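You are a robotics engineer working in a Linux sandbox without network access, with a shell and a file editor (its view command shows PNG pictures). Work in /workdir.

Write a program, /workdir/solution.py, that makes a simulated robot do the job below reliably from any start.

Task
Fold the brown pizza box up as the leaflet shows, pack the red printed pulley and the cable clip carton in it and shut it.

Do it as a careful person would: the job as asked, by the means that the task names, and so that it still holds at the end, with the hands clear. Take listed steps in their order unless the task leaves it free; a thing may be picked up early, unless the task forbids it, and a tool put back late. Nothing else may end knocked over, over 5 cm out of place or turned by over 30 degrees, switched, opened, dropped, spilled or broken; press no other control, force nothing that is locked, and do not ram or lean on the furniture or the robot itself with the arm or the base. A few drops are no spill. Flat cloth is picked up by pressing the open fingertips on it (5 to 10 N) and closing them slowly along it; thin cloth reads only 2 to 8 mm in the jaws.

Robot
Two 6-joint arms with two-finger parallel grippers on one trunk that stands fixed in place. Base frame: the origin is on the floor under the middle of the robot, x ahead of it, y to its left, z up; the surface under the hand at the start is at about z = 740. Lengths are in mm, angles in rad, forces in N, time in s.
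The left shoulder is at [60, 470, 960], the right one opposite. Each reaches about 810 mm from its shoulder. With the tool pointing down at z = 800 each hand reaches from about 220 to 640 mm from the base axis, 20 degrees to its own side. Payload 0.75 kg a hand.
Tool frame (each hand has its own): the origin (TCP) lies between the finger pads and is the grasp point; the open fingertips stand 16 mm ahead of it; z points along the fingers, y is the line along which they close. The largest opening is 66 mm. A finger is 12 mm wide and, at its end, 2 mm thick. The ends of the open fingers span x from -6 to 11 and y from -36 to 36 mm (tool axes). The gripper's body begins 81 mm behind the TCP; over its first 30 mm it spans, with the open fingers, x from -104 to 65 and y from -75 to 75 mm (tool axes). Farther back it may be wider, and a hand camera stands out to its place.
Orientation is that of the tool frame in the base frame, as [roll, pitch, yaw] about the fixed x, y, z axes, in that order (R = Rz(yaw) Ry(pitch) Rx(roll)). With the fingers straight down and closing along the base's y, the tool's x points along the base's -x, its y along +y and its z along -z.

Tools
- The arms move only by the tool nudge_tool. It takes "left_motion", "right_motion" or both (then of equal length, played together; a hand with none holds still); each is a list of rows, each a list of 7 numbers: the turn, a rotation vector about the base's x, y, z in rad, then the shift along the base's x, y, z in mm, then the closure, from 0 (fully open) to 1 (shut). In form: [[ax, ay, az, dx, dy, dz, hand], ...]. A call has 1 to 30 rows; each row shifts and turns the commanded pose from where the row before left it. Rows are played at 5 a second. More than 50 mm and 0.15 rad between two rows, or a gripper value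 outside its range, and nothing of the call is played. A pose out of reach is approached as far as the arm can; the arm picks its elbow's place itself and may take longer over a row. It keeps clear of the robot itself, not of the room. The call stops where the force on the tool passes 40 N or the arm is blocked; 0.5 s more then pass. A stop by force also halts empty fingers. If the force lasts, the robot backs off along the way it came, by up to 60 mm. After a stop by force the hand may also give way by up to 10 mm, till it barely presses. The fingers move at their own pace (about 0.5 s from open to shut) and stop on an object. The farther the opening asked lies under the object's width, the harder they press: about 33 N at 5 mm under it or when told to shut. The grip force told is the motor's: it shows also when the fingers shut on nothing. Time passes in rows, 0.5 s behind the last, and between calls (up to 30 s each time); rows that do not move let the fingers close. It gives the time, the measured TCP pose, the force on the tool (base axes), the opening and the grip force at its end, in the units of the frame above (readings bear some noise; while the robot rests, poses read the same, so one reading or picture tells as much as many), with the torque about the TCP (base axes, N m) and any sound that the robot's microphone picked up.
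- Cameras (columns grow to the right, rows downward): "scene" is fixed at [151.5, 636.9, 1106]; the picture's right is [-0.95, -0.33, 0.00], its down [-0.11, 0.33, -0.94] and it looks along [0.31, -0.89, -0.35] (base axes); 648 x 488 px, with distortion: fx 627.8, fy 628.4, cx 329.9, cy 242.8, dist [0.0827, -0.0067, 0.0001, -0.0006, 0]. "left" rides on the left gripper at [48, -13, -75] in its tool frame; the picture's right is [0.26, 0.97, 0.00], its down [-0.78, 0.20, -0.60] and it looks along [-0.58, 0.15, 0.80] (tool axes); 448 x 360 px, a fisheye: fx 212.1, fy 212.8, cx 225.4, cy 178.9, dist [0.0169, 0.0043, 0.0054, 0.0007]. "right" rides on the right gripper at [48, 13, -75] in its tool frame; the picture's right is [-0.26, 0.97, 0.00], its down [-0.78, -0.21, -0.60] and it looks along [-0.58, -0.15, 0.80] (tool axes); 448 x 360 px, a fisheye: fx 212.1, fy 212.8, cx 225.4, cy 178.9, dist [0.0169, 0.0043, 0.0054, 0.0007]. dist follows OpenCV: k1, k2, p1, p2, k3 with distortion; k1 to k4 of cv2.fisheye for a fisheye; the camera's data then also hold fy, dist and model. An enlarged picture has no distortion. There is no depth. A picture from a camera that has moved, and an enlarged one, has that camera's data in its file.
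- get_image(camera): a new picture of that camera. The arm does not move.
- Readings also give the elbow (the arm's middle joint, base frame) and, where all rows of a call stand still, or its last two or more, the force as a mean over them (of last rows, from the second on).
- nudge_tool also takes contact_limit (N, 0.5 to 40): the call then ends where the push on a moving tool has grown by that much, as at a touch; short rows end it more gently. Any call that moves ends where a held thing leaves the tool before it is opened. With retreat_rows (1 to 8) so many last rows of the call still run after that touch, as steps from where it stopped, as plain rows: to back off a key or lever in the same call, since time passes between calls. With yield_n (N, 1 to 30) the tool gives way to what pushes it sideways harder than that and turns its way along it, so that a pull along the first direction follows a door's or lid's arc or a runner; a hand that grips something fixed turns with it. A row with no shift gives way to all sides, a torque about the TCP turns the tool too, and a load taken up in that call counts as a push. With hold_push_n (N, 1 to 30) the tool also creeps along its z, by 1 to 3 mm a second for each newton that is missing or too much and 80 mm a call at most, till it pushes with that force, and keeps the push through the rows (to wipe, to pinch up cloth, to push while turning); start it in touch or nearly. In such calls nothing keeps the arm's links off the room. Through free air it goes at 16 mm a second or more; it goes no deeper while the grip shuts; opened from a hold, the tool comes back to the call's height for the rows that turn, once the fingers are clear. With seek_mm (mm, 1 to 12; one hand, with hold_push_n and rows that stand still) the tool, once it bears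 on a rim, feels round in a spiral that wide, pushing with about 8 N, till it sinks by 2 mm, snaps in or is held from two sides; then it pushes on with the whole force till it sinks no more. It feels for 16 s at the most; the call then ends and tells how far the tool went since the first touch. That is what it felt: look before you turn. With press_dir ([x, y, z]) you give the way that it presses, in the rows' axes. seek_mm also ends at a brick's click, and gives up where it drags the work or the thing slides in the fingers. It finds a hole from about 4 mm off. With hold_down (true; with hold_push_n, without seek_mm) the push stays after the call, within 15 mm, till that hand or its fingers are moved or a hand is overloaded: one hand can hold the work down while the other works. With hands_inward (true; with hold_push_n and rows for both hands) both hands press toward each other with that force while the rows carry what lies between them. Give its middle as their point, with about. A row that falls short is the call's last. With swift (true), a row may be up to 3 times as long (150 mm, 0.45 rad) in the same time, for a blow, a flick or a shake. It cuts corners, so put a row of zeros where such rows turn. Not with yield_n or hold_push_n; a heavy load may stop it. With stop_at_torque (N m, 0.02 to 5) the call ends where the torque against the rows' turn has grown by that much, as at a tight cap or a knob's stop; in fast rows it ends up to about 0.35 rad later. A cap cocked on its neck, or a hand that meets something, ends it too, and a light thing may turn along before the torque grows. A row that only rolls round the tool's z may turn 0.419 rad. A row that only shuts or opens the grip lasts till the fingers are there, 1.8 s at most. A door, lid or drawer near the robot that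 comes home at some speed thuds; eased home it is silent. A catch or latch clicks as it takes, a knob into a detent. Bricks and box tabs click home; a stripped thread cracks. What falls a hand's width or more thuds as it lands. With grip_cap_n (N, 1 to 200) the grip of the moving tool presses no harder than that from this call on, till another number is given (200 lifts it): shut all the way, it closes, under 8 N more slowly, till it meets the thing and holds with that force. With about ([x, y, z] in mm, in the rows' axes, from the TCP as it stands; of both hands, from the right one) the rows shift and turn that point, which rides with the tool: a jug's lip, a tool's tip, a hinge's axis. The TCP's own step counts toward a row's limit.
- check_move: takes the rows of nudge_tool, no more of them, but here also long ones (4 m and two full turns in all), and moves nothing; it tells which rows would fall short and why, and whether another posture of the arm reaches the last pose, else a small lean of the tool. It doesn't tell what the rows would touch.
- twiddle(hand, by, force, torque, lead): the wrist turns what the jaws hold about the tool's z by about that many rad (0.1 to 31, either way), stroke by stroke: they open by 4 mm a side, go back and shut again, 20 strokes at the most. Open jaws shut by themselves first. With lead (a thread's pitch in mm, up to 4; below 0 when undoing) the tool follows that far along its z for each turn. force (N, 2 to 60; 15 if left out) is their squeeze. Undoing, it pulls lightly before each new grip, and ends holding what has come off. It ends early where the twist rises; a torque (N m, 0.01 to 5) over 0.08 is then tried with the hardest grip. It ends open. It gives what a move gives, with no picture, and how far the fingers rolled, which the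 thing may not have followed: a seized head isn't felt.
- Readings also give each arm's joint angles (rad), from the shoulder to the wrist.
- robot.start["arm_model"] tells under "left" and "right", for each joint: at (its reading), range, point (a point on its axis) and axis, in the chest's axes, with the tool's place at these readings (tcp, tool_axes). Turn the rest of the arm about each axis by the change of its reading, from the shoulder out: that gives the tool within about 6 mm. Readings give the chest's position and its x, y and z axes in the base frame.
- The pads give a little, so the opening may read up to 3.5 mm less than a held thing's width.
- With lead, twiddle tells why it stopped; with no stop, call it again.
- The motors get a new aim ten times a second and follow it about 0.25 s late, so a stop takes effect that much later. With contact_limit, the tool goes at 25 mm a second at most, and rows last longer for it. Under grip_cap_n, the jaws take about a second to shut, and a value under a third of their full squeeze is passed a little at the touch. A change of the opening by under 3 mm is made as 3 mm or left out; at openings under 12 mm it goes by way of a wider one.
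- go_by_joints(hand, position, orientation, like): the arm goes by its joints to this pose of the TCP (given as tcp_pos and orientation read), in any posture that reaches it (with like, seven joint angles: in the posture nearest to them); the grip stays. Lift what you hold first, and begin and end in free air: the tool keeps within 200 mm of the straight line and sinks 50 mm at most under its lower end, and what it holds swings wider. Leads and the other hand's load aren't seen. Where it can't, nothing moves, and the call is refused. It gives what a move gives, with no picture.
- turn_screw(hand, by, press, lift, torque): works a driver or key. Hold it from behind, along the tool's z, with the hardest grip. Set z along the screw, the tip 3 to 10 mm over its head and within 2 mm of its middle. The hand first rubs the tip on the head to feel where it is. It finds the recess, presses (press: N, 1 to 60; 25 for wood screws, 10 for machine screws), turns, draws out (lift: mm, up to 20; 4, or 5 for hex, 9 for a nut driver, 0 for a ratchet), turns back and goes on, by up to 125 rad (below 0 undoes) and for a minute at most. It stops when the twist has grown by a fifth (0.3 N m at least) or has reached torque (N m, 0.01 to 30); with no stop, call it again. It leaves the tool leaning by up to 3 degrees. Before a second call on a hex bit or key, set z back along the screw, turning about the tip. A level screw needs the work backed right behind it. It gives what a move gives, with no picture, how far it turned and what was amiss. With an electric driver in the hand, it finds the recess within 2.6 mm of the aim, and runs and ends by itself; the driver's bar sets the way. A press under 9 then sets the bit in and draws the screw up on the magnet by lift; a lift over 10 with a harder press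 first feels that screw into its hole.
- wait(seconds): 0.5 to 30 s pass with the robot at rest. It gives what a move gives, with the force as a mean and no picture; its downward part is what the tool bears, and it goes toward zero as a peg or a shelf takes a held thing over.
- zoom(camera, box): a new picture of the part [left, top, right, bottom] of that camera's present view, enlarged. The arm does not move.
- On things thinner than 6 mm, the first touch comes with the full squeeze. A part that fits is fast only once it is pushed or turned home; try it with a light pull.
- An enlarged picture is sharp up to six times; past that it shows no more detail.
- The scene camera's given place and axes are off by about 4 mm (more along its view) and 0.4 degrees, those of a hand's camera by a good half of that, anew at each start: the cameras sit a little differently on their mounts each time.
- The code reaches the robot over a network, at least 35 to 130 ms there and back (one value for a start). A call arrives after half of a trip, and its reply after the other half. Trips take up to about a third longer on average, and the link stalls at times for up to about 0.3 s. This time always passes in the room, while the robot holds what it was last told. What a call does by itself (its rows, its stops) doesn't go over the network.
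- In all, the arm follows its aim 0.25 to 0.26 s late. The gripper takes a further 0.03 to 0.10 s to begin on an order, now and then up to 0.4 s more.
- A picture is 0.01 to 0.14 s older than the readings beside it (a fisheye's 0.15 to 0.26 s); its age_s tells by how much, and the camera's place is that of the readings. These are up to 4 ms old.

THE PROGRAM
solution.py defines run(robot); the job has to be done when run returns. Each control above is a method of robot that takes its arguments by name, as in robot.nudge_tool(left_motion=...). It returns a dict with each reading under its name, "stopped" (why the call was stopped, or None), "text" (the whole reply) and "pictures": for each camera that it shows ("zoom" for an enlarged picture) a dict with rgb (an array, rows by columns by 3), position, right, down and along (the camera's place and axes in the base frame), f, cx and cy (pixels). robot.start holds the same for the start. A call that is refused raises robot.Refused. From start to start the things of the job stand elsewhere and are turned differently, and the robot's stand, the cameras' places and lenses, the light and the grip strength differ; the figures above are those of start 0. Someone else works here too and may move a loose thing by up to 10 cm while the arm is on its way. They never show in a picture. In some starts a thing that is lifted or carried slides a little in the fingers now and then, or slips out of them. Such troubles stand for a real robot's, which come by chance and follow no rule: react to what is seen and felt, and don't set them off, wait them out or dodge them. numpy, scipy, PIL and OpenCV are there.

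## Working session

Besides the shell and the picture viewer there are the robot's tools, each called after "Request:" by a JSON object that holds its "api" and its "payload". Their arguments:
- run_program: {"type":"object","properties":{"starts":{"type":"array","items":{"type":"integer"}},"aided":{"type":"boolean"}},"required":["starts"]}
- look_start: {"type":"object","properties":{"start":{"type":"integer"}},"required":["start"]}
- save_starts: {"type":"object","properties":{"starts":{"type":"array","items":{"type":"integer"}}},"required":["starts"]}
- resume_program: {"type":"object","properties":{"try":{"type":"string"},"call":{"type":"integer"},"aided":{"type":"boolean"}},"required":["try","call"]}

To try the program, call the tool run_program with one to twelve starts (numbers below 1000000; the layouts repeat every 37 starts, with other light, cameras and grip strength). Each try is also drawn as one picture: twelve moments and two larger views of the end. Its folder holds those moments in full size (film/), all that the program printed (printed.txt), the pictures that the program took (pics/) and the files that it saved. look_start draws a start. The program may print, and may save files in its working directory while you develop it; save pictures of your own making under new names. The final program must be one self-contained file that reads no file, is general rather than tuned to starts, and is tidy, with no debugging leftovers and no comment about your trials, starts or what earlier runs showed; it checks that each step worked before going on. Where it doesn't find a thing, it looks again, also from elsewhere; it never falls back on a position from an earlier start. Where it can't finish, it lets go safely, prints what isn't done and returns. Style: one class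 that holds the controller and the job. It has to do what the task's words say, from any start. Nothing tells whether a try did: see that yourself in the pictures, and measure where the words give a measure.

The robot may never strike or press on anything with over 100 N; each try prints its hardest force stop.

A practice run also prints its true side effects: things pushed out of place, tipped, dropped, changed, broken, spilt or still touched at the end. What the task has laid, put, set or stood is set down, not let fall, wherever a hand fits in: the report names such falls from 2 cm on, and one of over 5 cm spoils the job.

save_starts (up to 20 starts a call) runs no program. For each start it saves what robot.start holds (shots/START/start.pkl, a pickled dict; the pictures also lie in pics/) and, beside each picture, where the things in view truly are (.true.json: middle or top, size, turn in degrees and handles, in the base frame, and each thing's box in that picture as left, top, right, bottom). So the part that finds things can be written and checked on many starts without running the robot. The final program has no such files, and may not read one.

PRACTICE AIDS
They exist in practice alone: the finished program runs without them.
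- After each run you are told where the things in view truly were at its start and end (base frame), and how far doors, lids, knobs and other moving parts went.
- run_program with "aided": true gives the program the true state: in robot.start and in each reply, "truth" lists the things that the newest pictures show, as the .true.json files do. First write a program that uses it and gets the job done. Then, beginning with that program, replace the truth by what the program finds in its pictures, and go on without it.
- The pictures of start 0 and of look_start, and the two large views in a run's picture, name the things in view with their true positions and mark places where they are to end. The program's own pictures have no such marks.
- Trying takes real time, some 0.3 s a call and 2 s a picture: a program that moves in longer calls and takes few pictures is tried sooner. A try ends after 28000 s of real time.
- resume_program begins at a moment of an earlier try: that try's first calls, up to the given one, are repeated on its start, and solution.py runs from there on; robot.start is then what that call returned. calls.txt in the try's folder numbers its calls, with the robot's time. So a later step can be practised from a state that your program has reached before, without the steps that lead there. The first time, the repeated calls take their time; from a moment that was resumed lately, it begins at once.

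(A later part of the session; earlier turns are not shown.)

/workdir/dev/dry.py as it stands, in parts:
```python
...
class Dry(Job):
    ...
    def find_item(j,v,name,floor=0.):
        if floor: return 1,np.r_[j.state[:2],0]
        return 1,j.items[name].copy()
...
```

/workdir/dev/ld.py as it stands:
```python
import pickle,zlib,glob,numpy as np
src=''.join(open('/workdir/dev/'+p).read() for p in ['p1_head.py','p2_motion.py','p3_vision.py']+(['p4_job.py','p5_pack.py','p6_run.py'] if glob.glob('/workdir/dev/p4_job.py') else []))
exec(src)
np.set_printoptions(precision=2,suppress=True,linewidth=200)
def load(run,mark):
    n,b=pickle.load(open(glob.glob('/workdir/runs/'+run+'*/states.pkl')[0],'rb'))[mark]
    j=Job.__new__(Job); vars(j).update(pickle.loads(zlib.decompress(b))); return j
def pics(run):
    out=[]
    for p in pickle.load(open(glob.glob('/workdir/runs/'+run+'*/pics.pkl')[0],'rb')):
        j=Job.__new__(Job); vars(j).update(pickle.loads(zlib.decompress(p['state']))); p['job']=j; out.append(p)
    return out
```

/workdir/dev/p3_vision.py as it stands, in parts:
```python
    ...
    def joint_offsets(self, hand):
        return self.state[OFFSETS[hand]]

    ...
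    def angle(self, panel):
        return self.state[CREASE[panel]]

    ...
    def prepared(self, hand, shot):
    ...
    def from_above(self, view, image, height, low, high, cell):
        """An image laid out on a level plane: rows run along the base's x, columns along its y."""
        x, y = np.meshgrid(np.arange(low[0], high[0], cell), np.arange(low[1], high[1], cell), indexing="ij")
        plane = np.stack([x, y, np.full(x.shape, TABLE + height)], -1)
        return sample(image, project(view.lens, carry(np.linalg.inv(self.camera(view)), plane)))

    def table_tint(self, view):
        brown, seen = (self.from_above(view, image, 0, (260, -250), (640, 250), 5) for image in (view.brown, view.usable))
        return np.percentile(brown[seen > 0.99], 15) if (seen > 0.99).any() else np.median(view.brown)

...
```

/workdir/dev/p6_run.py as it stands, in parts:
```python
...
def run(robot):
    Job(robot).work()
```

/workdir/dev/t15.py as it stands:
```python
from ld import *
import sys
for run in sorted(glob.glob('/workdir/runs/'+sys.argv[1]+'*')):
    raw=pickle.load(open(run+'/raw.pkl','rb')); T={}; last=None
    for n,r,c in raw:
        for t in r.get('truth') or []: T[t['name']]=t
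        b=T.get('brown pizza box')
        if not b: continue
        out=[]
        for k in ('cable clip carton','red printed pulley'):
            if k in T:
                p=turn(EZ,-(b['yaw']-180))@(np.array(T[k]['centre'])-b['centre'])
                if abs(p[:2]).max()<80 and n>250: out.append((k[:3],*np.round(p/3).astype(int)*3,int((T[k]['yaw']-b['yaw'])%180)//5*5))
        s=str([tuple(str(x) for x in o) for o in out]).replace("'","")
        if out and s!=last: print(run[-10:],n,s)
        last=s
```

```bash
cd /workdir; ./cl 060_start1 368 403 150; echo; ./cl 060_start7 340 366 150
```

```text
#368 638s R[74 -366 202] lag[-4 -3 2] F[-4 0 -3] w66
#369 639s L[-1 84 66] lag[-6 -21 -64] F[0 0 3] w40
#370 641s L[-1 83 24] lag[-1 0 -38] F[1 -3 6] w8 box[374 63 741] -1 WT=82
#371 642s L[5 79 24] lag[5 -4 -0] F[-6 4 7] w8 box[382 59 741] 0
#372 644s L[-1 83 70] lag[0 0 48] F[0 1 -3] w30
#373 645s L[0 108 127] lag[0 25 52] F[3 -3 -2] w66
#374 pic left
 fit l 0.96 [378 63 -0]
#375 647s L[4 92 133] lag[6 -8 1] F[1 -1 2] w66 R[-43 -296 148] lag[-106 63 -54] F[4 0 -2] w66
#376 pic left
 fit l 0.99 [378 60 0]
#377 pic right
 fit r 0.83 [379 56 0]
#378 649s L[6 83 65] lag[5 -9 -69] F[0 0 2] w0
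#379 650s L[2 83 52] lag[2 3 -10] F[-3 3 7] w0
#380 651s L[2 82 52] lag[2 2 -1] F[-4 2 8] w0
#381 652s L[2 83 52] lag[0 1 -0] F[3 -4 7] w0 box[382 59 742] 0
 touch l err -0.4
#382 654s R[-5 -175 93] lag[40 106 -60] F[-3 -2 2] w0
#383 656s R[-3 -42 112] lag[-3 128 12] F[-3 -4 3] w0 box[382 60 742] 0 BW=89 LID=35
#384 657s R[-2 -21 92] lag[-2 21 -25] F[-4 -4 3] w0 LID=57
#385 660s L[-4 58 146] lag[-6 -38 100] F[-5 4 -1] w50 box[382 63 741] 1
#386 661s L[1 66 114] lag[2 12 -38] F[4 -5 -0] w50 LID=62 FL=61
#387 663s R[2 -111 49] lag[2 -88 -44] F[-2 -3 1] w0
#388 664s R[-2 -88 46] lag[-1 20 -0] F[-3 -2 2] w0
#389 666s L[0 62 112] lag[0 3 -5] F[4 -4 -1] w50 R[-2 -85 47] lag[-2 3 1] F[-2 -2 2] w0 box[382 60 741] 1 FL=71
#390 667s L[-1 59 109] lag[-1 1 -4] F[5 -2 -1] w50 R[-2 -85 47] lag[-2 3 1] F[-3 -4 3] w0 box[381 58 741] 1 LID=64 FL=83
#391 668s L[0 56 107] lag[-1 0 -4] F[1 1 2] w45 R[-2 -85 47] lag[-2 3 1] F[0 -4 2] w0 box[381 59 741] 1 LID=60 FL=101
#392 669s L[-1 53 103] lag[-1 0 -4] F[0 2 2] w39 R[-3 -84 46] lag[-3 4 0] F[-2 -5 2] w0 FL=114
#393 670s L[-1 51 99] lag[-2 1 -5] F[1 1 2] w36 R[-3 -84 46] lag[-3 4 0] F[-2 -4 2] w0 LID=62 FL=122
#394 671s L[-1 54 88] lag[-2 4 -12] F[-1 1 3] w31 R[-4 -84 47] lag[-3 4 1] F[-2 -4 1] w0 box[380 59 741] 1 LID=68 FL=127
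#395 672s L[-2 58 78] lag[-2 3 -9] F[1 0 3] w31 R[-4 -84 47] lag[-3 4 1] F[-2 -4 2] w0 LID=73 FL=124
#396 673s L[-2 62 69] lag[-2 4 -7] F[-1 2 0] w31 R[-5 -83 47] lag[-4 5 1] F[-1 -3 1] w0 box[380 60 741] 1 LID=77 FL=120
#397 675s L[0 75 71] lag[0 1 8] F[-2 4 1] w40 R[-3 -84 46] lag[-3 4 -0] F[-1 -1 1] w0 box[381 61 741] 1 LID=84 FL=92
#398 677s L[0 72 54] lag[0 -2 -15] F[0 -1 3] w30 box[381 62 741] 1 nBE=91 fBE=91 LID=91 FL=88
#399 684s L[0 72 53] lag[0 2 -1] F[0 0 5] w30 R[-3 -84 46] lag[-2 4 -0] F[-1 0 1] w0
#400 686s L[2 169 200] lag[2 106 144] F[5 -3 -1] w66 R[4 -226 124] lag[4 -139 78] F[4 2 -3] w66
#401 pic left
#402 pic right
 fit l 0.33 [379 56 0] BW=88 LID=92 FL=88
 fit r 0.72 [378 66 2]
 fit l 0.98 [376 62 2] LID=87 FL=85
 fit r 0.68 [377 64 2]
 fit l 0.57 [377 34 2] BW=52 LID=53 FL=55
 fit r 0.63 [371 48 1] BW=68 LID=44 FL=51
 fit l 0.59 [377 34 2] BW=58 LID=56 FL=29
 fit r 0.62 [369 48 1] FL=36
 judged 1 cover 0.66
!! TROUBLE shut_lid : the lid is not shut
#403 688s R[-4 -237 122] lag[0 0 1] F[5 2 -3] w66

#340 pic left
 fit l 0.95 [375 57 -2]
#341 pic right
 fit r 0.72 [376 54 -1]
#342 571s L[3 80 66] lag[1 -14 -68] F[0 1 2] w0
#343 572s L[-1 81 50] lag[-1 1 -12] F[-3 2 4] w0 box[384 56 741] -1
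#344 572s L[0 81 50] lag[0 1 -4] F[-4 3 7] w0
#345 574s L[0 81 49] lag[0 0 -0] F[4 -3 8] w0 box[384 56 742] -1
 touch l err -2.8
#346 576s R[-1 -172 97] lag[45 106 -57] F[-2 -1 1] w0
#347 577s R[-2 -41 113] lag[-2 130 12] F[-2 -5 3] w0 BW=91 LID=32
#348 578s R[-2 -21 94] lag[-2 21 -22] F[-3 -4 3] w0 LID=55
#349 581s L[-2 56 150] lag[-1 -38 106] F[-4 5 -0] w50 box[384 61 741] -1 LID=54
#350 583s L[0 64 115] lag[0 10 -38] F[4 -5 0] w51 LID=60 FL=63
#351 584s R[2 -110 46] lag[2 -86 -46] F[-3 -3 2] w0
#352 586s R[-2 -87 46] lag[-2 21 0] F[-2 -3 2] w0
#353 587s L[2 63 112] lag[2 4 -6] F[5 -3 -0] w51 R[-3 -85 46] lag[-3 3 -0] F[-3 -2 2] w0 box[385 59 741] -1 LID=62 FL=73
#354 588s L[0 57 109] lag[0 -1 -4] F[4 -2 -1] w51 R[-4 -84 45] lag[-4 4 -0] F[-1 -2 2] w0 box[383 53 741] -1 FL=82
#355 589s L[0 53 108] lag[0 -2 -4] F[-1 1 3] w46 R[-4 -83 46] lag[-4 5 -0] F[-2 -3 2] w0 box[383 54 741] -1 LID=58 FL=99
#356 590s L[-1 50 105] lag[-1 -3 -3] F[1 2 2] w41 R[-4 -83 46] lag[-4 5 -0] F[-1 -3 1] w0 FL=113
#357 592s L[-1 49 101] lag[-1 -1 -4] F[0 0 2] w34 R[-4 -83 46] lag[-4 5 -0] F[0 -1 1] w0 LID=61 FL=124
#358 593s L[-1 53 90] lag[-1 3 -10] F[1 1 2] w32 R[-5 -83 46] lag[-4 5 -0] F[-1 -3 1] w0 LID=67
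#359 594s L[-1 57 79] lag[-1 2 -8] F[-1 2 2] w31 R[-5 -83 46] lag[-5 5 -0] F[-1 -1 0] w0 LID=71
#360 595s L[-1 60 70] lag[-1 2 -7] F[0 3 -2] w29 R[-5 -83 46] lag[-5 5 -0] F[-1 -3 0] w0 box[383 55 741] -1 LID=76 FL=122
#361 597s L[-1 74 69] lag[-1 1 7] F[-4 3 2] w40 R[-4 -83 46] lag[-4 5 -0] F[-2 -1 -0] w0 LID=82 FL=95
#362 599s L[0 72 53] lag[-1 -2 -16] F[1 0 3] w30 box[383 56 741] -1 fBE=95 BW=88 LID=91 FL=89
#363 605s L[-1 72 52] lag[-1 3 -2] F[0 1 2] w30 R[-4 -83 46] lag[-4 5 -0] F[-1 0 1] w0 box[383 57 741] -1
#364 608s L[4 170 203] lag[4 108 148] F[4 -2 0] w66 R[2 -230 123] lag[2 -142 77] F[5 3 -3] w66 box[382 57 741] -1 nBE=94
#365 pic left
#366 pic right
 fit l 0.96 [373 61 0] BW=88 LID=88 FL=88
 fit r 0.99 [374 65 -1]
 fit l 0.98 [373 61 0] FL=85
 fit r 0.99 [374 65 -1]
 fit l 0.7 [373 61 0] BW=53 LID=54 FL=53
 fit r 0.74 [370 63 -0] BW=66 LID=43
 fit l 0.7 [373 61 0] BW=48 LID=54 FL=33
 fit r 0.76 [370 63 -0] BW=62 LID=44
 judged 0 cover 0.75
== mark end call 366
```

```bash
cd /workdir; ./cl 060_start2 345 366 150; echo; ./cl 060_start3 340 364 150; echo;  ./cl 060_start6 380 404 150
```

```text
#345 600s L[0 84 73] lag[0 1 50] F[0 0 -3] w30 box[382 67 741] 0
#346 601s L[0 110 130] lag[-1 27 55] F[3 -3 -1] w66
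#347 pic left
 fit l 0.91 [379 63 -1]
#348 603s L[0 91 132] lag[4 -10 -0] F[0 0 2] w66 R[-40 -290 152] lag[-107 69 -50] F[4 1 -2] w66
#349 pic left
 fit l 0.97 [377 60 -1]
#350 pic right
 fit r 0.77 [378 57 0]
#351 605s L[4 79 64] lag[1 -11 -70] F[0 0 2] w0
#352 606s L[-1 82 49] lag[-1 2 -13] F[-3 2 4] w0
#353 607s L[-1 81 49] lag[-1 1 -4] F[-3 2 7] w0 box[383 67 741] 0
#354 607s L[-1 80 49] lag[-1 1 -2] F[-5 3 10] w0 FW=90
#355 609s L[0 80 48] lag[0 0 -1] F[-1 2 16] w0 WT=89 IW=90
 touch l err -3.8
#356 611s R[0 -174 95] lag[44 107 -59] F[-2 -1 2] w0
#357 613s R[-2 -42 112] lag[-2 132 16] F[-3 -4 3] w0 BW=91 LID=32
#358 614s R[0 -21 95] lag[0 21 -22] F[-3 -4 3] w0 LID=54
#359 617s L[0 58 149] lag[1 -36 106] F[-3 4 1] w51 box[383 70 741] 1
#360 618s L[1 64 116] lag[1 10 -36] F[5 -6 -1] w52 box[383 71 741] 1 LID=60
#361 620s R[2 -111 44] lag[2 -88 -48] F[-2 -2 2] w0
#362 622s R[-2 -87 47] lag[-2 21 1] F[-2 -3 2] w0
#363 622s L[1 63 112] lag[1 4 -6] F[5 -3 -1] w52 R[-3 -84 47] lag[-3 4 1] F[-2 -2 3] w0 box[383 70 741] 1 LID=62 FL=72
#364 624s L[0 58 110] lag[0 0 -4] F[3 -2 -0] w49 R[-3 -84 47] lag[-3 4 1] F[-2 -2 3] w0 box[382 65 741] 1 FL=85
#365 626s L[0 54 108] lag[0 -1 -4] F[-1 1 2] w45 R[-3 -85 46] lag[-3 3 0] F[-2 -1 1] w0 LID=58 FL=98 !! stopped in row 2 (left hand): the held thing l
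!! TROUBLE shut_lid : stopped in row 2 (left hand): the held thing left the tool; the commanded pose is now the measured one
#366 627s L[1 53 108] lag[1 -1 0] F[-2 1 1] w59 LID=56 FL=62

#340 584s L[-1 80 50] lag[-1 0 -3] F[-4 2 7] w0
#341 585s L[-1 80 50] lag[-1 0 -1] F[-5 3 10] w0 FW=90
#342 587s L[-1 79 50] lag[0 0 -0] F[0 1 7] w0
 touch l err -2.0
#343 589s R[-5 -167 96] lag[39 117 -58] F[-4 -2 1] w0
#344 590s R[-5 -42 113] lag[-5 128 13] F[-4 -5 3] w0 BW=91 LID=35
#345 592s R[-3 -20 91] lag[-3 22 -26] F[-4 -4 4] w0 LID=60
#346 594s L[0 57 150] lag[1 -35 106] F[-3 4 -1] w50 box[372 65 741] 0
#347 596s L[2 63 116] lag[2 9 -35] F[5 -4 -0] w50 FL=59
#348 598s R[4 -112 46] lag[4 -88 -47] F[-3 -3 2] w0 LID=62
#349 599s R[0 -87 46] lag[0 21 0] F[-3 -3 1] w0
#350 600s L[0 62 112] lag[0 3 -5] F[5 -3 -0] w50 R[-1 -85 46] lag[-1 3 0] F[-4 -4 2] w0 FL=71
#351 601s L[-1 57 109] lag[-1 -2 -4] F[5 -1 -1] w50 R[-1 -84 47] lag[-1 4 1] F[-1 -4 2] w0 box[371 65 741] 0 FL=91
#352 602s L[-3 53 106] lag[-3 -2 -5] F[1 2 2] w43 R[-1 -84 47] lag[-1 4 1] F[0 -3 2] w0 LID=59 FL=108
#353 604s L[-4 47 105] lag[-4 -5 -3] F[1 0 2] w40 R[-3 -82 47] lag[-3 6 1] F[-2 -3 2] w0 box[371 67 741] 0 FL=117
#354 605s L[-5 46 100] lag[-5 -4 -4] F[1 1 3] w35 R[-4 -82 46] lag[-4 6 1] F[-2 -4 2] w0 FL=127
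#355 606s L[-5 50 89] lag[-5 0 -11] F[0 0 3] w30 R[-4 -82 46] lag[-4 7 1] F[-2 -3 2] w0 LID=66 FL=135
#356 607s L[-4 53 80] lag[-4 -2 -7] F[0 1 3] w30 R[-4 -82 47] lag[-4 7 1] F[-2 -4 1] w0 LID=71
#357 608s L[-5 56 70] lag[-5 -2 -7] F[-2 2 -2] w30 R[-4 -82 46] lag[-4 6 0] F[-3 -5 2] w0 LID=76 FL=131
#358 611s L[-2 76 69] lag[-2 2 6] F[-4 3 2] w40 R[-2 -82 47] lag[-2 6 1] F[-2 -2 1] w0 box[371 69 741] 1 LID=83 FL=95
#359 613s L[0 70 62] lag[0 -4 -7] F[-1 1 15] w29 box[372 69 741] 1 nBE=90 fBE=90 BW=87 LID=89 FL=90
#360 620s L[0 70 62] lag[0 0 8] F[-1 0 16] w29 R[0 -83 47] lag[0 5 1] F[-1 -2 0] w0
#361 622s L[-1 170 201] lag[-1 107 145] F[4 -2 0] w66 R[4 -232 122] lag[4 -144 76] F[4 2 -3] w66
#362 pic left
#363 pic right
 fit l 0.99 [374 68 -0] BW=90 LID=92 FL=88
 fit r 0.57 [375 65 1]
 fit l 0.97 [374 69 -0] LID=86 FL=85
 fit r 0.8 [374 68 -0]
 fit l 0.65 [375 69 -0] BW=52 LID=52 FL=58
 fit r 0.62 [376 70 -0] BW=74 LID=34 FL=53
 fit l 0.75 [375 69 -0] BW=54 LID=55 FL=30
 fit r 0.59 [371 69 -1] BW=58 LID=50
 judged 1 cover 0.70
!! TROUBLE shut_lid : the lid is not shut
#364 624s R[0 -241 121] lag[2 -2 1] F[4 3 -2] w66

#380 608s L[1 82 48] lag[0 0 -0] F[2 -2 13] w0 box[380 58 741] -1 IW=96
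 touch l err -3.5
#381 610s R[-8 -173 94] lag[35 103 -59] F[-2 -1 2] w0 WT=83
#382 611s R[-2 -40 113] lag[-2 132 14] F[-4 -6 2] w0 box[380 58 742] -1 BW=91 LID=33
#383 612s R[-1 -20 95] lag[-1 22 -22] F[-4 -4 3] w0 box[380 58 741] -1 IW=95 LID=54
#384 615s L[-8 53 143] lag[-8 -40 100] F[-3 4 -0] w50 box[380 64 741] -1 LID=52
#385 616s L[0 63 112] lag[0 10 -37] F[4 -4 -0] w50 box[381 62 741] -1 LID=60 FL=78
#386 618s R[4 -109 48] lag[4 -86 -45] F[-3 -3 2] w0
#387 619s R[-1 -89 45] lag[-1 19 -1] F[-3 -2 1] w0
#388 620s L[1 62 111] lag[1 1 -3] F[3 -3 0] w50 R[-3 -86 45] lag[-3 2 -1] F[-3 -2 2] w0 box[382 60 741] -1 FL=82
#389 621s L[2 57 109] lag[2 -1 -4] F[3 -2 -0] w50 R[-4 -85 45] lag[-4 4 -1] F[-1 -3 1] w0 box[382 56 741] -1 FL=91
#390 622s L[2 54 106] lag[1 -2 -5] F[0 0 2] w50 R[-5 -84 46] lag[-5 4 -0] F[-3 -3 1] w0 box[382 57 741] -1 LID=58 FL=89
#391 623s L[1 49 107] lag[1 -3 -1] F[0 -1 5] w43 R[-6 -82 46] lag[-6 6 0] F[-2 -1 1] w0 box[382 59 741] -1 FL=99
#392 625s L[2 49 103] lag[1 -2 -2] F[0 0 4] w40 R[-6 -82 47] lag[-6 6 1] F[-1 -2 1] w0 FL=104
#393 626s L[3 52 94] lag[2 2 -6] F[-1 2 7] w41 R[-5 -82 47] lag[-5 6 1] F[-2 -2 1] w0 box[383 59 741] -2 LID=62 FL=103
#394 627s L[3 57 84] lag[3 3 -3] F[0 3 8] w44 R[-5 -83 46] lag[-5 5 0] F[-1 -4 2] w0 box[384 59 741] -2 LID=67 FL=97
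#395 627s L[5 61 77] lag[5 2 1] F[-2 5 4] w47 R[-2 -84 46] lag[-2 4 0] F[-2 -3 2] w0 box[386 58 741] -2 BW=88 LID=72 FL=89
#396 629s L[2 49 103] lag[2 -11 33] F[5 -2 -0] w38 R[-6 -81 47] lag[-6 7 1] F[-2 -1 1] w0 box[382 61 741] -2 BW=91 LID=58 FL=110
#397 630s L[2 51 94] lag[1 2 -6] F[-1 2 7] w38 R[-6 -82 47] lag[-6 6 1] F[-1 -3 0] w0 box[383 61 741] -2 BW=88 LID=64
#398 630s L[3 56 84] lag[2 3 -3] F[-1 3 7] w41 R[-5 -82 47] lag[-5 6 1] F[-1 -3 1] w0 LID=70 FL=102
#399 631s L[5 59 77] lag[4 2 1] F[-3 4 3] w45 R[-3 -84 46] lag[-3 4 0] F[-1 -4 2] w0 box[385 61 741] -2 nBE=92 fBE=91 BW=86 LID=74 FL=93
#400 633s L[4 45 104] lag[3 -14 34] F[2 -3 0] w36 R[-7 -81 47] lag[-7 7 1] F[0 -2 1] w0 box[384 63 741] -2 BW=88 LID=60 FL=115
#401 634s L[3 51 93] lag[3 4 -7] F[1 -1 4] w37 R[-7 -81 47] lag[-7 7 1] F[-1 -2 0] w0 LID=65 FL=112
#402 634s L[4 56 83] lag[3 4 -4] F[-2 4 8] w39 R[-7 -81 47] lag[-7 7 1] F[-1 -2 1] w0 LID=70 FL=106
#403 635s L[5 59 77] lag[5 3 0] F[-2 4 4] w43 R[-5 -83 46] lag[-4 5 0] F[0 -2 1] w0 box[386 62 741] -2 BW=85 LID=74 FL=98
!! TROUBLE shut_lid : the flap does not go in
#404 637s L[6 61 75] lag[6 2 6] F[-2 1 1] w57 nBE=90 fBE=89 LID=71 FL=69
```

```bash
cd /workdir; ./cl 060_start6 366 380 150; python3 dev/t15.py 060 2>&1 | tail -20; ./cl 060_start9 336 356 150
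```

```text
#366 588s L[-184 123 146] lag[-180 68 36] F[4 6 -0] w66
== mark s13 call 366
== step 13 shut the lid
#367 591s R[302 78 198] lag[120 -34 46] F[0 6 0] w66
#368 593s L[3 81 65] lag[186 -38 -85] F[1 0 1] w40
#369 595s L[0 82 23] lag[0 -1 -39] F[1 2 5] w8
#370 599s L[-142 30 25] lag[-142 -52 1] F[0 -1 2] w8 box[380 59 742] -1
#371 600s L[0 85 78] lag[0 2 55] F[0 0 -2] w30 box[380 59 741] -1
#372 601s L[5 113 134] lag[4 30 59] F[4 -4 -1] w66
#373 pic left
 fit l 0.91 [380 65 -1]
#374 603s L[0 92 130] lag[6 -6 -1] F[1 0 1] w66 R[-44 -292 152] lag[-110 69 -51] F[4 1 -2] w66
#375 pic left
 fit l 0.95 [380 58 -0]
#376 pic right
 fit r 0.69 [381 53 -1]
#377 605s L[4 80 67] lag[5 -17 -67] F[0 0 2] w0
#378 606s L[1 82 49] lag[1 2 -13] F[-4 2 6] w0
#379 606s L[1 81 49] lag[1 1 -4] F[-5 3 8] w0
#380 608s L[1 82 48] lag[0 0 -0] F[2 -2 13] w0 box[380 58 741] -1 IW=96
 touch l err -3.5
060_start9 326 [(cab, 3, -33, 9, 90), (red, 3, 45, 9, 105)]
060_start9 331 [(cab, 3, -36, 9, 90), (red, 3, 45, 9, 105)]
060_start9 333 [(cab, 3, -36, 9, 90), (red, 3, 42, 9, 105)]
060_start9 350 [(cab, 3, -33, 9, 90), (red, 3, 45, 9, 105)]
060_start9 352 [(cab, 3, -36, 9, 90), (red, 3, 45, 9, 105)]
060_start9 354 [(cab, 3, -36, 9, 90), (red, 3, 42, 9, 105)]
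060_start9 355 [(cab, 3, -36, 9, 90), (red, 3, 45, 9, 105)]
060_start9 357 [(cab, 3, -36, 9, 90), (red, 3, 42, 9, 105)]
060_start9 368 [(cab, 3, -36, 9, 90), (red, 3, 45, 9, 105)]
060_start9 369 [(cab, 3, -39, 9, 90), (red, 3, 45, 9, 105)]
060_start9 370 [(cab, 3, -39, 9, 90), (red, 3, 42, 9, 105)]
060_start9 382 [(cab, 3, -36, 9, 90), (red, 3, 45, 9, 105)]
060_start9 386 [(cab, 3, -39, 9, 90), (red, 3, 45, 9, 105)]
060_start9 387 [(cab, 3, -36, 9, 90), (red, 3, 45, 9, 105)]
060_start9 392 [(cab, 3, -39, 9, 90), (red, 3, 45, 9, 105)]
060_start9 394 [(cab, 3, -39, 9, 90), (red, 3, 42, 9, 105)]
060_start9 403 [(cab, 3, -36, 9, 90), (red, 3, 45, 9, 105)]
060_start9 404 [(cab, 6, -36, 9, 90), (red, 3, 45, 9, 105)]
060_start9 417 [(cab, 3, -36, 9, 90), (red, 3, 45, 9, 105)]
060_start9 425 [(cab, 3, -39, 9, 90), (red, 3, 45, 9, 105)]
#336 592s L[0 91 131] lag[4 -10 -1] F[0 0 1] w66 R[-41 -289 151] lag[-106 70 -52] F[3 2 -3] w66
#337 pic left
 fit l 0.97 [377 57 0]
#338 pic right
 fit r 0.85 [379 54 -0]
#339 594s L[3 78 64] lag[2 -15 -70] F[-1 0 2] w0
#340 595s L[1 78 52] lag[0 -2 -10] F[0 0 3] w0
#341 596s L[1 78 52] lag[1 -2 -1] F[-2 1 8] w0 IW=98
#342 597s L[1 77 52] lag[0 -1 -0] F[0 1 15] w0 FW=90 WT=85 IW=94
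 touch l err -0.3
#343 599s R[-4 -170 96] lag[38 110 -57] F[-4 -1 1] w0
#344 600s R[-5 -39 115] lag[-5 133 16] F[-3 -3 2] w0 BW=91 LID=35
#345 602s R[-4 -19 96] lag[-4 23 -21] F[-4 -3 3] w0 LID=56
#346 604s L[-2 57 149] lag[-3 -34 102] F[-4 4 -1] w50 box[373 62 741] 0
#347 606s L[1 64 114] lag[1 11 -38] F[6 -4 -1] w50 LID=61 FL=70
#348 608s R[6 -111 47] lag[5 -87 -46] F[-2 -2 2] w0
#349 609s R[-1 -87 47] lag[-1 21 1] F[-2 -2 2] w0
#350 610s L[0 61 112] lag[0 1 -4] F[5 -2 -1] w50 R[-2 -85 47] lag[-2 3 1] F[-3 -2 1] w0 box[372 57 741] 0 LID=63 FL=76
#351 611s L[0 57 110] lag[0 -2 -3] F[5 -2 0] w50 R[-2 -85 47] lag[-2 3 1] F[-2 -4 2] w0 box[371 57 741] 0 FL=92
#352 612s L[-2 51 108] lag[-2 -4 -3] F[1 2 3] w46 R[-2 -84 46] lag[-2 4 0] F[-1 -4 1] w0 LID=59 FL=106
#353 614s L[-3 47 106] lag[-3 -6 -2] F[0 1 3] w41 R[-2 -84 46] lag[-2 4 0] F[-2 -4 1] w0 box[371 58 741] 0 FL=116
#354 615s L[-5 46 102] lag[-5 -5 -3] F[-1 0 3] w36 R[-6 -81 46] lag[-6 8 -0] F[-1 -1 1] w0 box[370 61 741] 0 LID=60 FL=127
#355 616s L[-5 47 93] lag[-5 -3 -7] F[-2 2 2] w33 R[-6 -80 46] lag[-6 8 -0] F[0 1 0] w0 LID=65 FL=133 !! stopped in row 1 (left hand): the held thing 
!! TROUBLE shut_lid : stopped in row 1 (left hand): the held thing left the tool; the commanded pose is now the measured one
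#356 617s L[-2 45 95] lag[3 -3 2] F[-3 2 2] w47 LID=61 FL=73
```

```bash
cd /workdir/dev; cat mont.py; ls ../runs | tail -12; python3 - <<'E'
from ld import *
for s in (1,2,3,5,6,7,9):
    P=pics('060_start%d'%s)
    j=load('060_start%d'%s,'s13'); print(s,[round(j.angle(k)) for k in('back','lid','flap')],j.joint_offsets('left')*1000,j.joint_offsets('right')*1000)
E
```

```text
#!/usr/bin/env python3
# mont.py run n n n [run: ...] -> /tmp/m.png ; D=1 draws the estimate
import sys,os
from ld import *
ims=[]
for spec in ' '.join(sys.argv[1:]).split(','):
    a=spec.split(); ps=pics(a[0]); sel=[int(x) for x in a[1:]]
    for k,p in enumerate(ps):
        if sel and p['n'] not in sel: continue
        im=np.ascontiguousarray(p['pic']['rgb'][...,::-1]); j=p['job']
        if os.environ.get('D'):
            v=j.prepared(p['cam'],p['pic'])
            if os.environ['D']=='2' and k+1<len(ps): j.state=ps[k+1]['job'].state
            for name,pose in j.folded().items():
                c=np.array(PANELS[name][3],float); ring=np.concatenate([np.linspace(a_,b_,8,endpoint=False) for a_,b_ in zip(c,np.roll(c,-1,0))])
                cv2.polylines(im,[np.round(project(v.lens,carry(j.box_to_camera(v)@pose,np.c_[ring,np.full(len(ring),1.3)]))).astype(np.int32)],True,(0,255,0),1)
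        cv2.putText(im,'%s %d %s'%(a[0][:3]+a[0][9:],p['n'],p['cam'][0]),(5,18),0,0.6,(0,255,255),2); ims.append(im)
ims=ims[:12]
while len(ims)%3: ims.append(ims[0]*0)
cv2.imwrite('/tmp/m.png',np.vstack([np.hstack(ims[i:i+3]) for i in range(0,len(ims),3)]))
059_start6
059_start7
059_start8
059_start9
060_start1
060_start2
060_start3
060_start5
060_start6
060_start7
060_start8
060_start9
1 [44, 19, 59] [-12.72  -4.83   5.44  15.19  15.09 -35.12] [-14.73  -3.83  -1.53  48.54  16.35 -38.12]
2 [41, 18, 57] [ 13.12   0.1   -5.68  10.61  -9.31 -57.97] [  8.19  -1.78   0.98 -60.    29.43  57.98]
3 [46, 14, 60] [ 27.24  -2.87   0.19 -58.93 -40.47  11.23] [  4.05   1.6   -0.07 -40.09   1.97  -6.64]
5 [45, 14, 63] [-26.93  -3.25   9.19  53.81 -15.96  -3.29] [ -9.98 -10.24   3.05  48.2  -12.93  12.22]
6 [46, 13, 71] [-4.15 -0.76  6.68  3.99 -9.8  55.16] [ 18.04   3.52  -8.59 -31.38 -11.94  -6.55]
7 [48, 11, 56] [ -1.41  -3.4    6.82 -13.28  42.01  52.4 ] [ -7.03 -10.52   5.17  53.98  30.78 -42.69]
9 [46, 13, 62] [ 26.72  -0.35  -4.57 -86.16 -27.01 -24.75] [ -0.76   4.08 -18.39   6.59  -5.22  -5.47]
```

```bash
cd /workdir; ./cl 060_start8 265 300 170; for s in 1 2 3 5 7; do grep -B7 "TROUBLE fold_flap : the box" runs/060_start$s/log.txt | cut -c1-200 | sed 's/nS=.*nW/nW/' ; done
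```

```text
#265 pic right
 fit l 0.8 [381 148 1] BW=50 LID=12
 fit r 0.86 [383 148 1]
 fit l 0.77 [382 148 1] BW=46 LID=16
 fit r 0.85 [383 148 1] BW=49 LID=11
 fit l 0.4 [381 149 1] BW=10 LID=45
 fit r 0.42 [381 149 1]
 judged 0 cover 0.88
== mark s11 call 265
== step 11 pack the carton
#266 481s R[52 -449 201] lag[55 -200 -29] F[-4 -1 -1] w66
#267 482s L[4 81 65] lag[2 47 -12] F[1 -1 1] w40
#268 484s L[0 83 24] lag[0 0 -38] F[1 1 5] w8 box[384 151 741] 2
#269 489s L[42 -145 25] lag[41 -228 1] F[-5 7 11] w8 box[343 4 743] -88 t1
#270 490s L[-2 79 60] lag[-1 -3 37] F[1 1 -3] w30 box[343 4 741] -88 BW=42
#271 491s L[-3 110 121] lag[-3 27 46] F[-5 -6 0] w66
#272 pic left
 fit l 0.95 [347 -2 -89] BW=49 LID=11
#273 493s L[-191 130 149] lag[-187 27 18] F[4 6 -1] w66
#274 pic left
 item carton 0.62 [563 -107 190] ([562.0, -116.0, 748], 100.0, 0)
#275 497s R[188 119 148] lag[-123 28 -50] F[4 -6 -1] w66
#276 pic right
 item carton 0.61 [566 -117 190] ([562.0, -116.0, 748], 100.0, 0)
#277 500s R[123 196 75] lag[-62 76 -75] F[-1 1 2] w66
#278 pic right
 item carton 0.74 [561 -119 189] ([562.0, -116.0, 748], 100.0, 0)
#279 501s R[124 209 23] lag[3 13 -52] F[3 -5 2] w0
#280 502s R[122 213 22] lag[1 1 -5] F[3 -5 10] w0
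#281 504s R[121 213 22] lag[0 0 0] F[2 -4 3] w0
 touch r err 3.0
#282 506s R[139 164 80] lag[17 -49 58] F[-1 0 -3] w0
#283 510s R[118 162 79] lag[-20 0 -4] F[0 0 1] w66
#284 pic right
 item carton 0.46 [516 -135 189] ([517.0, -133.0, 748], 100.0, 0)
#285 511s L[-192 126 149] lag[-2 0 -1] F[4 7 1] w66
#286 pic left
 item carton 0.59 [517 -136 189] ([517.0, -133.0, 748], 100.0, 0)
#287 517s R[188 120 147] lag[62 -40 72] F[-4 7 -1] w66
#288 pic right
 item carton 0.59 [517 -136 189] ([517.0, -133.0, 748], 100.0, 0)
#289 518s L[-215 225 170] lag[-28 93 19] F[3 7 -1] w66
#290 pic left
 item carton 0.45 [525 -134 184] ([517.0, -133.0, 748], 100.0, 0)
#291 520s R[225 220 169] lag[38 94 18] F[-3 8 -0] w66
#292 pic right
 item carton 0.22 [526 -131 188] ([517.0, -133.0, 748], 100.0, 0)
#293 522s L[-126 96 191] lag[95 -126 22] F[-5 -5 -1] w66
#294 pic left
 item carton 0.68 [517 -137 189] ([517.0, -133.0, 748], 100.0, 0)
#295 524s R[125 90 192] lag[-99 -123 22] F[5 -5 -1] w66
#296 pic right
 item carton 0.69 [515 -137 188] ([517.0, -133.0, 748], 100.0, 0)
#297 529s R[116 164 77] lag[-6 73 -112] F[0 1 1] w66
#298 pic right
 item carton 0.41 [515 -135 189] ([517.0, -133.0, 748], 100.0, 0)
#299 531s L[-194 129 149] lag[-63 34 -41] F[4 7 -1] w66
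#300 pic left
 item carton 0.58 [519 -128 189] ([517.0, -133.0, 748], 100.0, 0)
#263 443s L tip[  22.4 -201.6    7. ] lag[ 0.1  0.9 -0.6] F[ 0.7 -1.1 22.9] w0 R tip[ -14.6 -268.5   33.6] lag[ -2.4  10.2 -11.3] F[-0.8 -4.8  4.1] w30 box[389 149 742] 2 nS=89.2 fS=88.7 fFE=89.6 nBE=
#264 444s R tip[  -8.7 -318.5   85.6] lag[  4.9 -44.5  53.7] F[ 3.5  2.9 -2.1] w30 box[389 149 742] 2 nW=102.6 fW=101.9 FL=60.6
#265 445s R tip[  -6.1 -362.7   92. ] lag[ 13.7 -48.9   9.2] F[-3.4 -2.1  0.2] w66 box[389 149 742] 2 nW=102.6 fW=101.9 FL=60.6
#266 pic right box[389 149 742] 2 nW=102.6 fW=101.9 FL=60.6
  fit r 0.0 [384.4 150.4   1.9] FW=89 WT=83 IW=96 FL=53 nW=105 fS=89 fFE=90 fBE=79 fW=104
  fit r 0.0 [384.4 150.4   1.9] FW=89 WT=83 IW=96 FL=28 nW=105 fS=89 fFE=90 fBE=79 fW=104
  fit r 0.0 [384.4 150.4   1.9] FW=89 WT=83 IW=96 FL=4 nW=105 fS=89 fFE=90 fBE=79 fW=104
!! TROUBLE fold_flap : the box does not look as expected
#227 394s L tip[  20.  -201.3    6. ] lag[ 0.4 -0.6 -0.7] F[ 0.8  2.1 26.3] w0 R tip[ -15.8 -269.8   33.3] lag[ -3.4   8.9 -11.8] F[-2.  -6.4  2.5] w30 box[382 149 742] 1 nS=89.4 fS=88.8 fFE=89.6 nBE=
#228 395s R tip[ -11.3 -318.5   82.3] lag[  2.4 -44.8  50.4] F[ 3.   2.3 -3.3] w30 box[382 149 742] 1 nW=102.6 fW=102.5 FL=61.2
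#229 396s R tip[   5.1 -352.8  100.3] lag[ 23.5 -39.8  17.3] F[-1.5 -0.4 -1. ] w66 box[382 149 742] 1 nW=102.6 fW=102.5 FL=61.2
#230 pic right box[382 149 742] 1 nW=102.6 fW=102.5 FL=61.2
  fit r 0.0 [376.6 148.2   0.4] FW=89 WT=83 IW=96 FL=53 nW=102 fS=89 fFE=90 fBE=79 fW=103
  fit r 0.0 [376.6 148.2   0.4] FW=89 WT=83 IW=96 FL=28 nW=102 fS=89 fFE=90 fBE=79 fW=103
  fit r 0.0 [376.6 148.2   0.4] FW=89 WT=83 IW=96 FL=4 nW=102 fS=89 fFE=90 fBE=79 fW=103
!! TROUBLE fold_flap : the box does not look as expected
#223 383s L tip[  21.2 -206.4   10.2] lag[-0.9 -0.1 -0.3] F[ 2.6 -1.5 23.3] w0 R tip[ -17.2 -270.2   31.3] lag[ -4.6   8.6 -12.8] F[-2.4 -6.7  3.1] w30 box[382 147 742] 0 nS=88.8 fS=88.8 fFE=89.6 nBE=
#224 384s R tip[ -11.7 -317.1   80.4] lag[  2.3 -43.4  48.6] F[ 2.5  3.4 -3.3] w30 box[382 147 742] 0 nW=102.7 fW=99.3 FL=61.5
#225 386s R tip[   2.5 -349.7  100.8] lag[ 21.4 -37.3  17.5] F[-2.3 -1.9  0.1] w66 box[382 147 742] 0 nW=102.7 fW=99.3 FL=61.5
#226 pic right box[382 147 742] 0 nW=102.7 fW=99.3 FL=61.5
  fit r 0.0 [383.3 146.8   0.3] FW=89 WT=83 IW=96 FL=53 nW=102 fS=90 fFE=90 fBE=79 fW=105
  fit r 0.0 [383.3 146.8   0.3] FW=89 WT=83 IW=96 FL=28 nW=102 fS=90 fFE=90 fBE=79 fW=105
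  fit r 0.0 [383.3 146.8   0.3] FW=89 WT=83 IW=96 FL=4 nW=102 fS=90 fFE=90 fBE=79 fW=105
!! TROUBLE fold_flap : the box does not look as expected
#225 380s L tip[  25.1 -205.3    9.4] lag[-0.5  0.9 -0.2] F[ 1.7 -0.5 22. ] w0 R tip[ -16.5 -267.7   33.4] lag[ -4.   11.  -13.9] F[-1.5 -5.7  2.9] w30 box[376 146 742] 4 nS=89.0 fS=88.8 fFE=89.6 nBE=
#226 381s R tip[ -12.3 -314.2   82.7] lag[  1.6 -40.6  50.9] F[ 2.1  2.2 -3.3] w30 box[376 146 742] 4 nW=98.7 fW=102.5 FL=63.4
#227 383s R tip[   3.2 -347.   102.6] lag[ 22.3 -34.6  19.3] F[-3.2 -1.5  1.3] w66 box[376 146 742] 4 nW=98.7 fW=102.5 FL=63.4
#228 pic right box[376 146 742] 4 nW=98.7 fW=102.5 FL=63.4
  fit r 0.0 [377.7 147.6   4.5] FW=89 WT=83 IW=96 FL=53 nW=98 fS=89 fFE=90 fBE=77 fW=104
  fit r 0.0 [377.7 147.6   4.5] FW=89 WT=83 IW=96 FL=28 nW=98 fS=89 fFE=90 fBE=77 fW=104
  fit r 0.0 [377.7 147.6   4.5] FW=89 WT=83 IW=96 FL=4 nW=98 fS=89 fFE=90 fBE=77 fW=104
!! TROUBLE fold_flap : the box does not look as expected
#234 384s L tip[  13.7 -203.3    7.9] lag[-0.2  0.3 -0.8] F[-1.4  2.2 24.2] w0 R tip[ -17.1 -268.7   33.1] lag[ -4.6  10.  -11.9] F[-1.5 -5.4  3.6] w30 box[389 142 742] 0 nS=89.1 fS=88.8 nBE=77.8 fBE=
#235 385s R tip[ -12.2 -317.    83. ] lag[  1.6 -43.4  51.2] F[ 2.6  2.5 -2.8] w30 box[389 142 742] 0 nW=102.7 fW=102.6 FL=61.5
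#236 386s R tip[  -2.  -352.3  102.6] lag[ 16.3 -39.5  19.5] F[ 3.   1.7 -2.3] w66 box[389 142 742] 0 nW=102.7 fW=102.6 FL=61.5
#237 pic right box[389 142 742] 0 nW=102.7 fW=102.6 FL=61.5
  fit r 0.0 [377.7 151.    0.4] FW=89 WT=83 IW=96 FL=53 nW=106 fS=89 fFE=90 fBE=78 fW=104
  fit r 0.0 [377.7 151.    0.4] FW=89 WT=83 IW=96 FL=28 nW=106 fS=89 fFE=90 fBE=78 fW=104
  fit r 0.0 [377.7 151.    0.4] FW=89 WT=83 IW=96 FL=4 nW=106 fS=89 fFE=90 fBE=78 fW=104
!! TROUBLE fold_flap : the box does not look as expected
```

```bash
cd /workdir/dev; D=1 python3 mont.py "060_start1 266 401 402, 060_start7 237, 060_start8 274 276 284 298, 060_start6 376"
```

```text
(no output)
```

View /tmp/m.png

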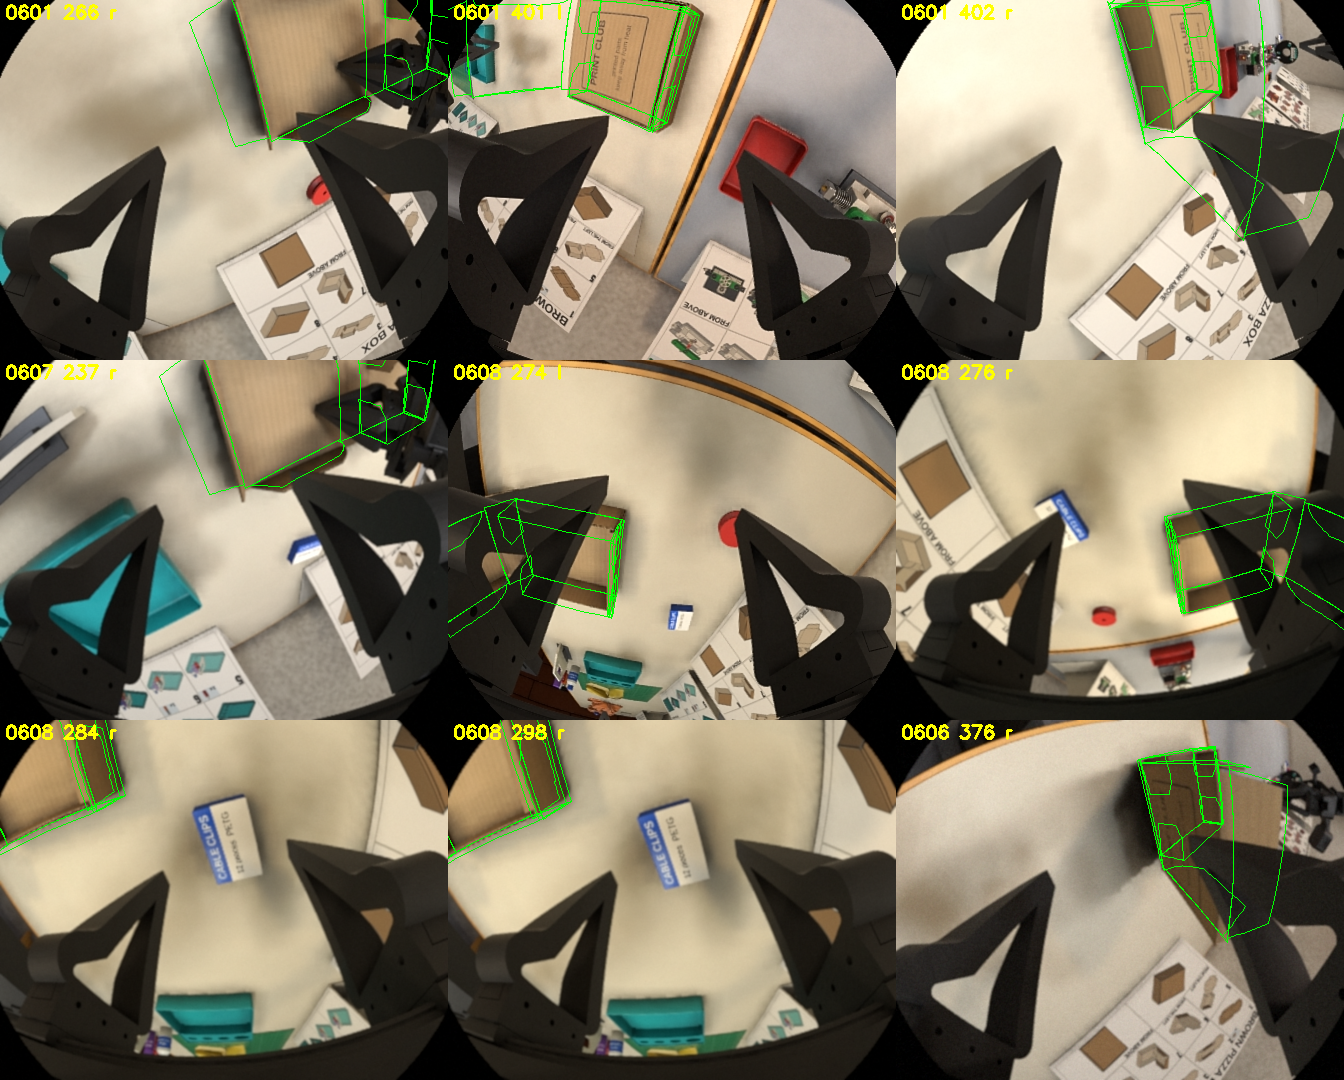

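```bash
cd /workdir/dev; cat > t16.py <<'E'
# item finder on saved pictures: quality of true and false finds
from ld import *
import sys,re
from multiprocessing import Pool
def one(run):
    log=open(glob.glob('/workdir/runs/'+run+'*/log.txt')[0]).read()
    want={int(m.group(1)):m.group(2) for m in re.finditer(r'#(\d+) pic[^\n]*\n  item (\w+)',log)}
    out=[];T={}
    for p in pics(run):
        for t in p['truth'] or []: T[t['name']]=t
        if p['n'] not in want or len(out)>22: continue
        name=want[p['n']]; j=p['job']; v=j.prepared(p['cam'],p['pic'])
        t=T['cable clip carton' if name=='carton' else 'red printed pulley']; c=np.array(t['centre'])
        q,pl=j.find_item(v,name,2.6 if c[2]>750 else 0.)
        err=np.linalg.norm(pl[:2]-c[:2]) if pl is not None else 999
        out.append('%s%d:%.2f%s'%(name[0],p['n'],q,'' if err<12 else '(%d)'%err))
    return run[3:]+' '+' '.join(out)
if __name__=='__main__':
    with Pool(8) as P: print('\n'.join(P.map(one,[f.split('/')[-1] for f in sorted(glob.glob('/workdir/runs/%s*'%sys.argv[1]))])))
E
python3 t16.py 060
python3 - <<'E'
from ld import *
for s in (1,2,3,5,6,7,8,9):
    p=pics('060_start%d'%s)
    for k in(0,1):
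        j=p[k]['job']; v=j.prepared(p[k]['cam'],p[k]['pic'])
        ch=[j.from_above(v,np.ascontiguousarray(v.rgb[...,c]),0,(260,-250),(640,250),5) for c in range(3)]
        b=np.log(ch[0]/np.maximum(ch[2],1)+1e-9); t=j.table_tint(v); m=(abs(b-t)<.05)&(ch[0]>80)
        print(s,p[k]['cam'],'tint %.2f'%t,[int(np.median(c[m])) for c in ch],end=' | ')
    print()
E
```

```text
_start1 c315:0.31 c317:0.77 c319:0.77 c325:0.81 c327:0.81 c335:0.60(27) p338:0.80 p340:0.19 p342:0.92 p349:0.92 p351:0.92 p359:0.81
_start2 c279:0.87 c281:0.70 c283:0.87 c289:0.80(33) c291:0.88 c293:0.90 c295:0.75 c297:0.83 c299:0.85 c307:0.56(33) p310:0.77(18) p312:0.09 p314:0.93 p322:0.90 p324:0.91 p332:0.77
_start3 c275:0.45 c277:0.27(25) c279:0.59(14) c281:0.37(13) c283:0.73 c285:0.37 c287:0.79 c293:0.74 c295:0.73 c303:0.83 p306:0.73(13) p308:0.72 p310:0.90 p316:0.88 p318:0.90 p326:0.75
_start5 c293:0.73 c295:0.28 c297:0.80 c303:0.80 c305:0.83 c313:0.68(30) p316:0.80 p318:0.69 p320:0.86 p326:0.87 p328:0.87 p336:0.77
_start6 c290:0.30(21) c292:0.14 c294:0.27 c296:0.83(17) c298:0.57 c300:0.25(22) c302:0.00(999) c304:0.28 c306:0.83(17) c308:0.60 c315:0.71 c317:0.77 c325:0.65 p328:0.58(229) p330:0.66 p332:0.78 p341:0.76 p343:0.56(171) p345:0.66 p347:0.82 p355:0.79 p357:0.81 p365:0.80
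_start7 c286:0.63(14) c288:0.00(999) c290:0.85 c296:0.79 c298:0.80 c306:0.55(37) p309:0.60 p311:0.62 p313:0.85(13) p320:0.80(13) p322:0.86 p330:0.78
_start8 c274:0.62 c276:0.61 c278:0.74 c284:0.46 c286:0.59 c288:0.59 c290:0.45 c292:0.22 c294:0.68 c296:0.69 c298:0.41 c300:0.58 c302:0.59 c304:0.46 c306:0.23 c308:0.68 c310:0.69 c312:0.38 c314:0.60 c316:0.57 c318:0.35 c320:0.60 c322:0.56
_start9 c276:0.72 c278:0.12(12) c280:0.85 c286:0.80 c288:0.80 c296:0.48(36) p299:0.77 p301:0.79(12) p303:0.93 p310:0.93 p312:0.93 p320:0.71
1 left tint 0.24 [222, 201, 173] | 1 right tint 0.19 [230, 216, 190] | 
2 left tint 0.12 [216, 209, 191] | 2 right tint 0.16 [204, 191, 173] | 
3 left tint 0.23 [233, 215, 183] | 3 right tint 0.27 [200, 183, 152] | 
5 left tint 0.24 [224, 201, 176] | 5 right tint 0.10 [183, 179, 164] | 
6 left tint 0.16 [230, 220, 193] | 6 right tint 0.20 [190, 176, 154] | 
7 left tint 0.13 [223, 210, 191] | 7 right tint 0.14 [236, 223, 200] | 
8 left tint 0.25 [215, 197, 166] | 8 right tint 0.28 [225, 207, 169] | 
9 left tint 0.17 [203, 192, 171] | 9 right tint 0.23 [234, 216, 185] | 
```

```bash
cd /workdir/dev; python3 mont.py "060_start6 290 292 298 302 328 343, 060_start3 277 281 279"
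```

```text
(no output)
```

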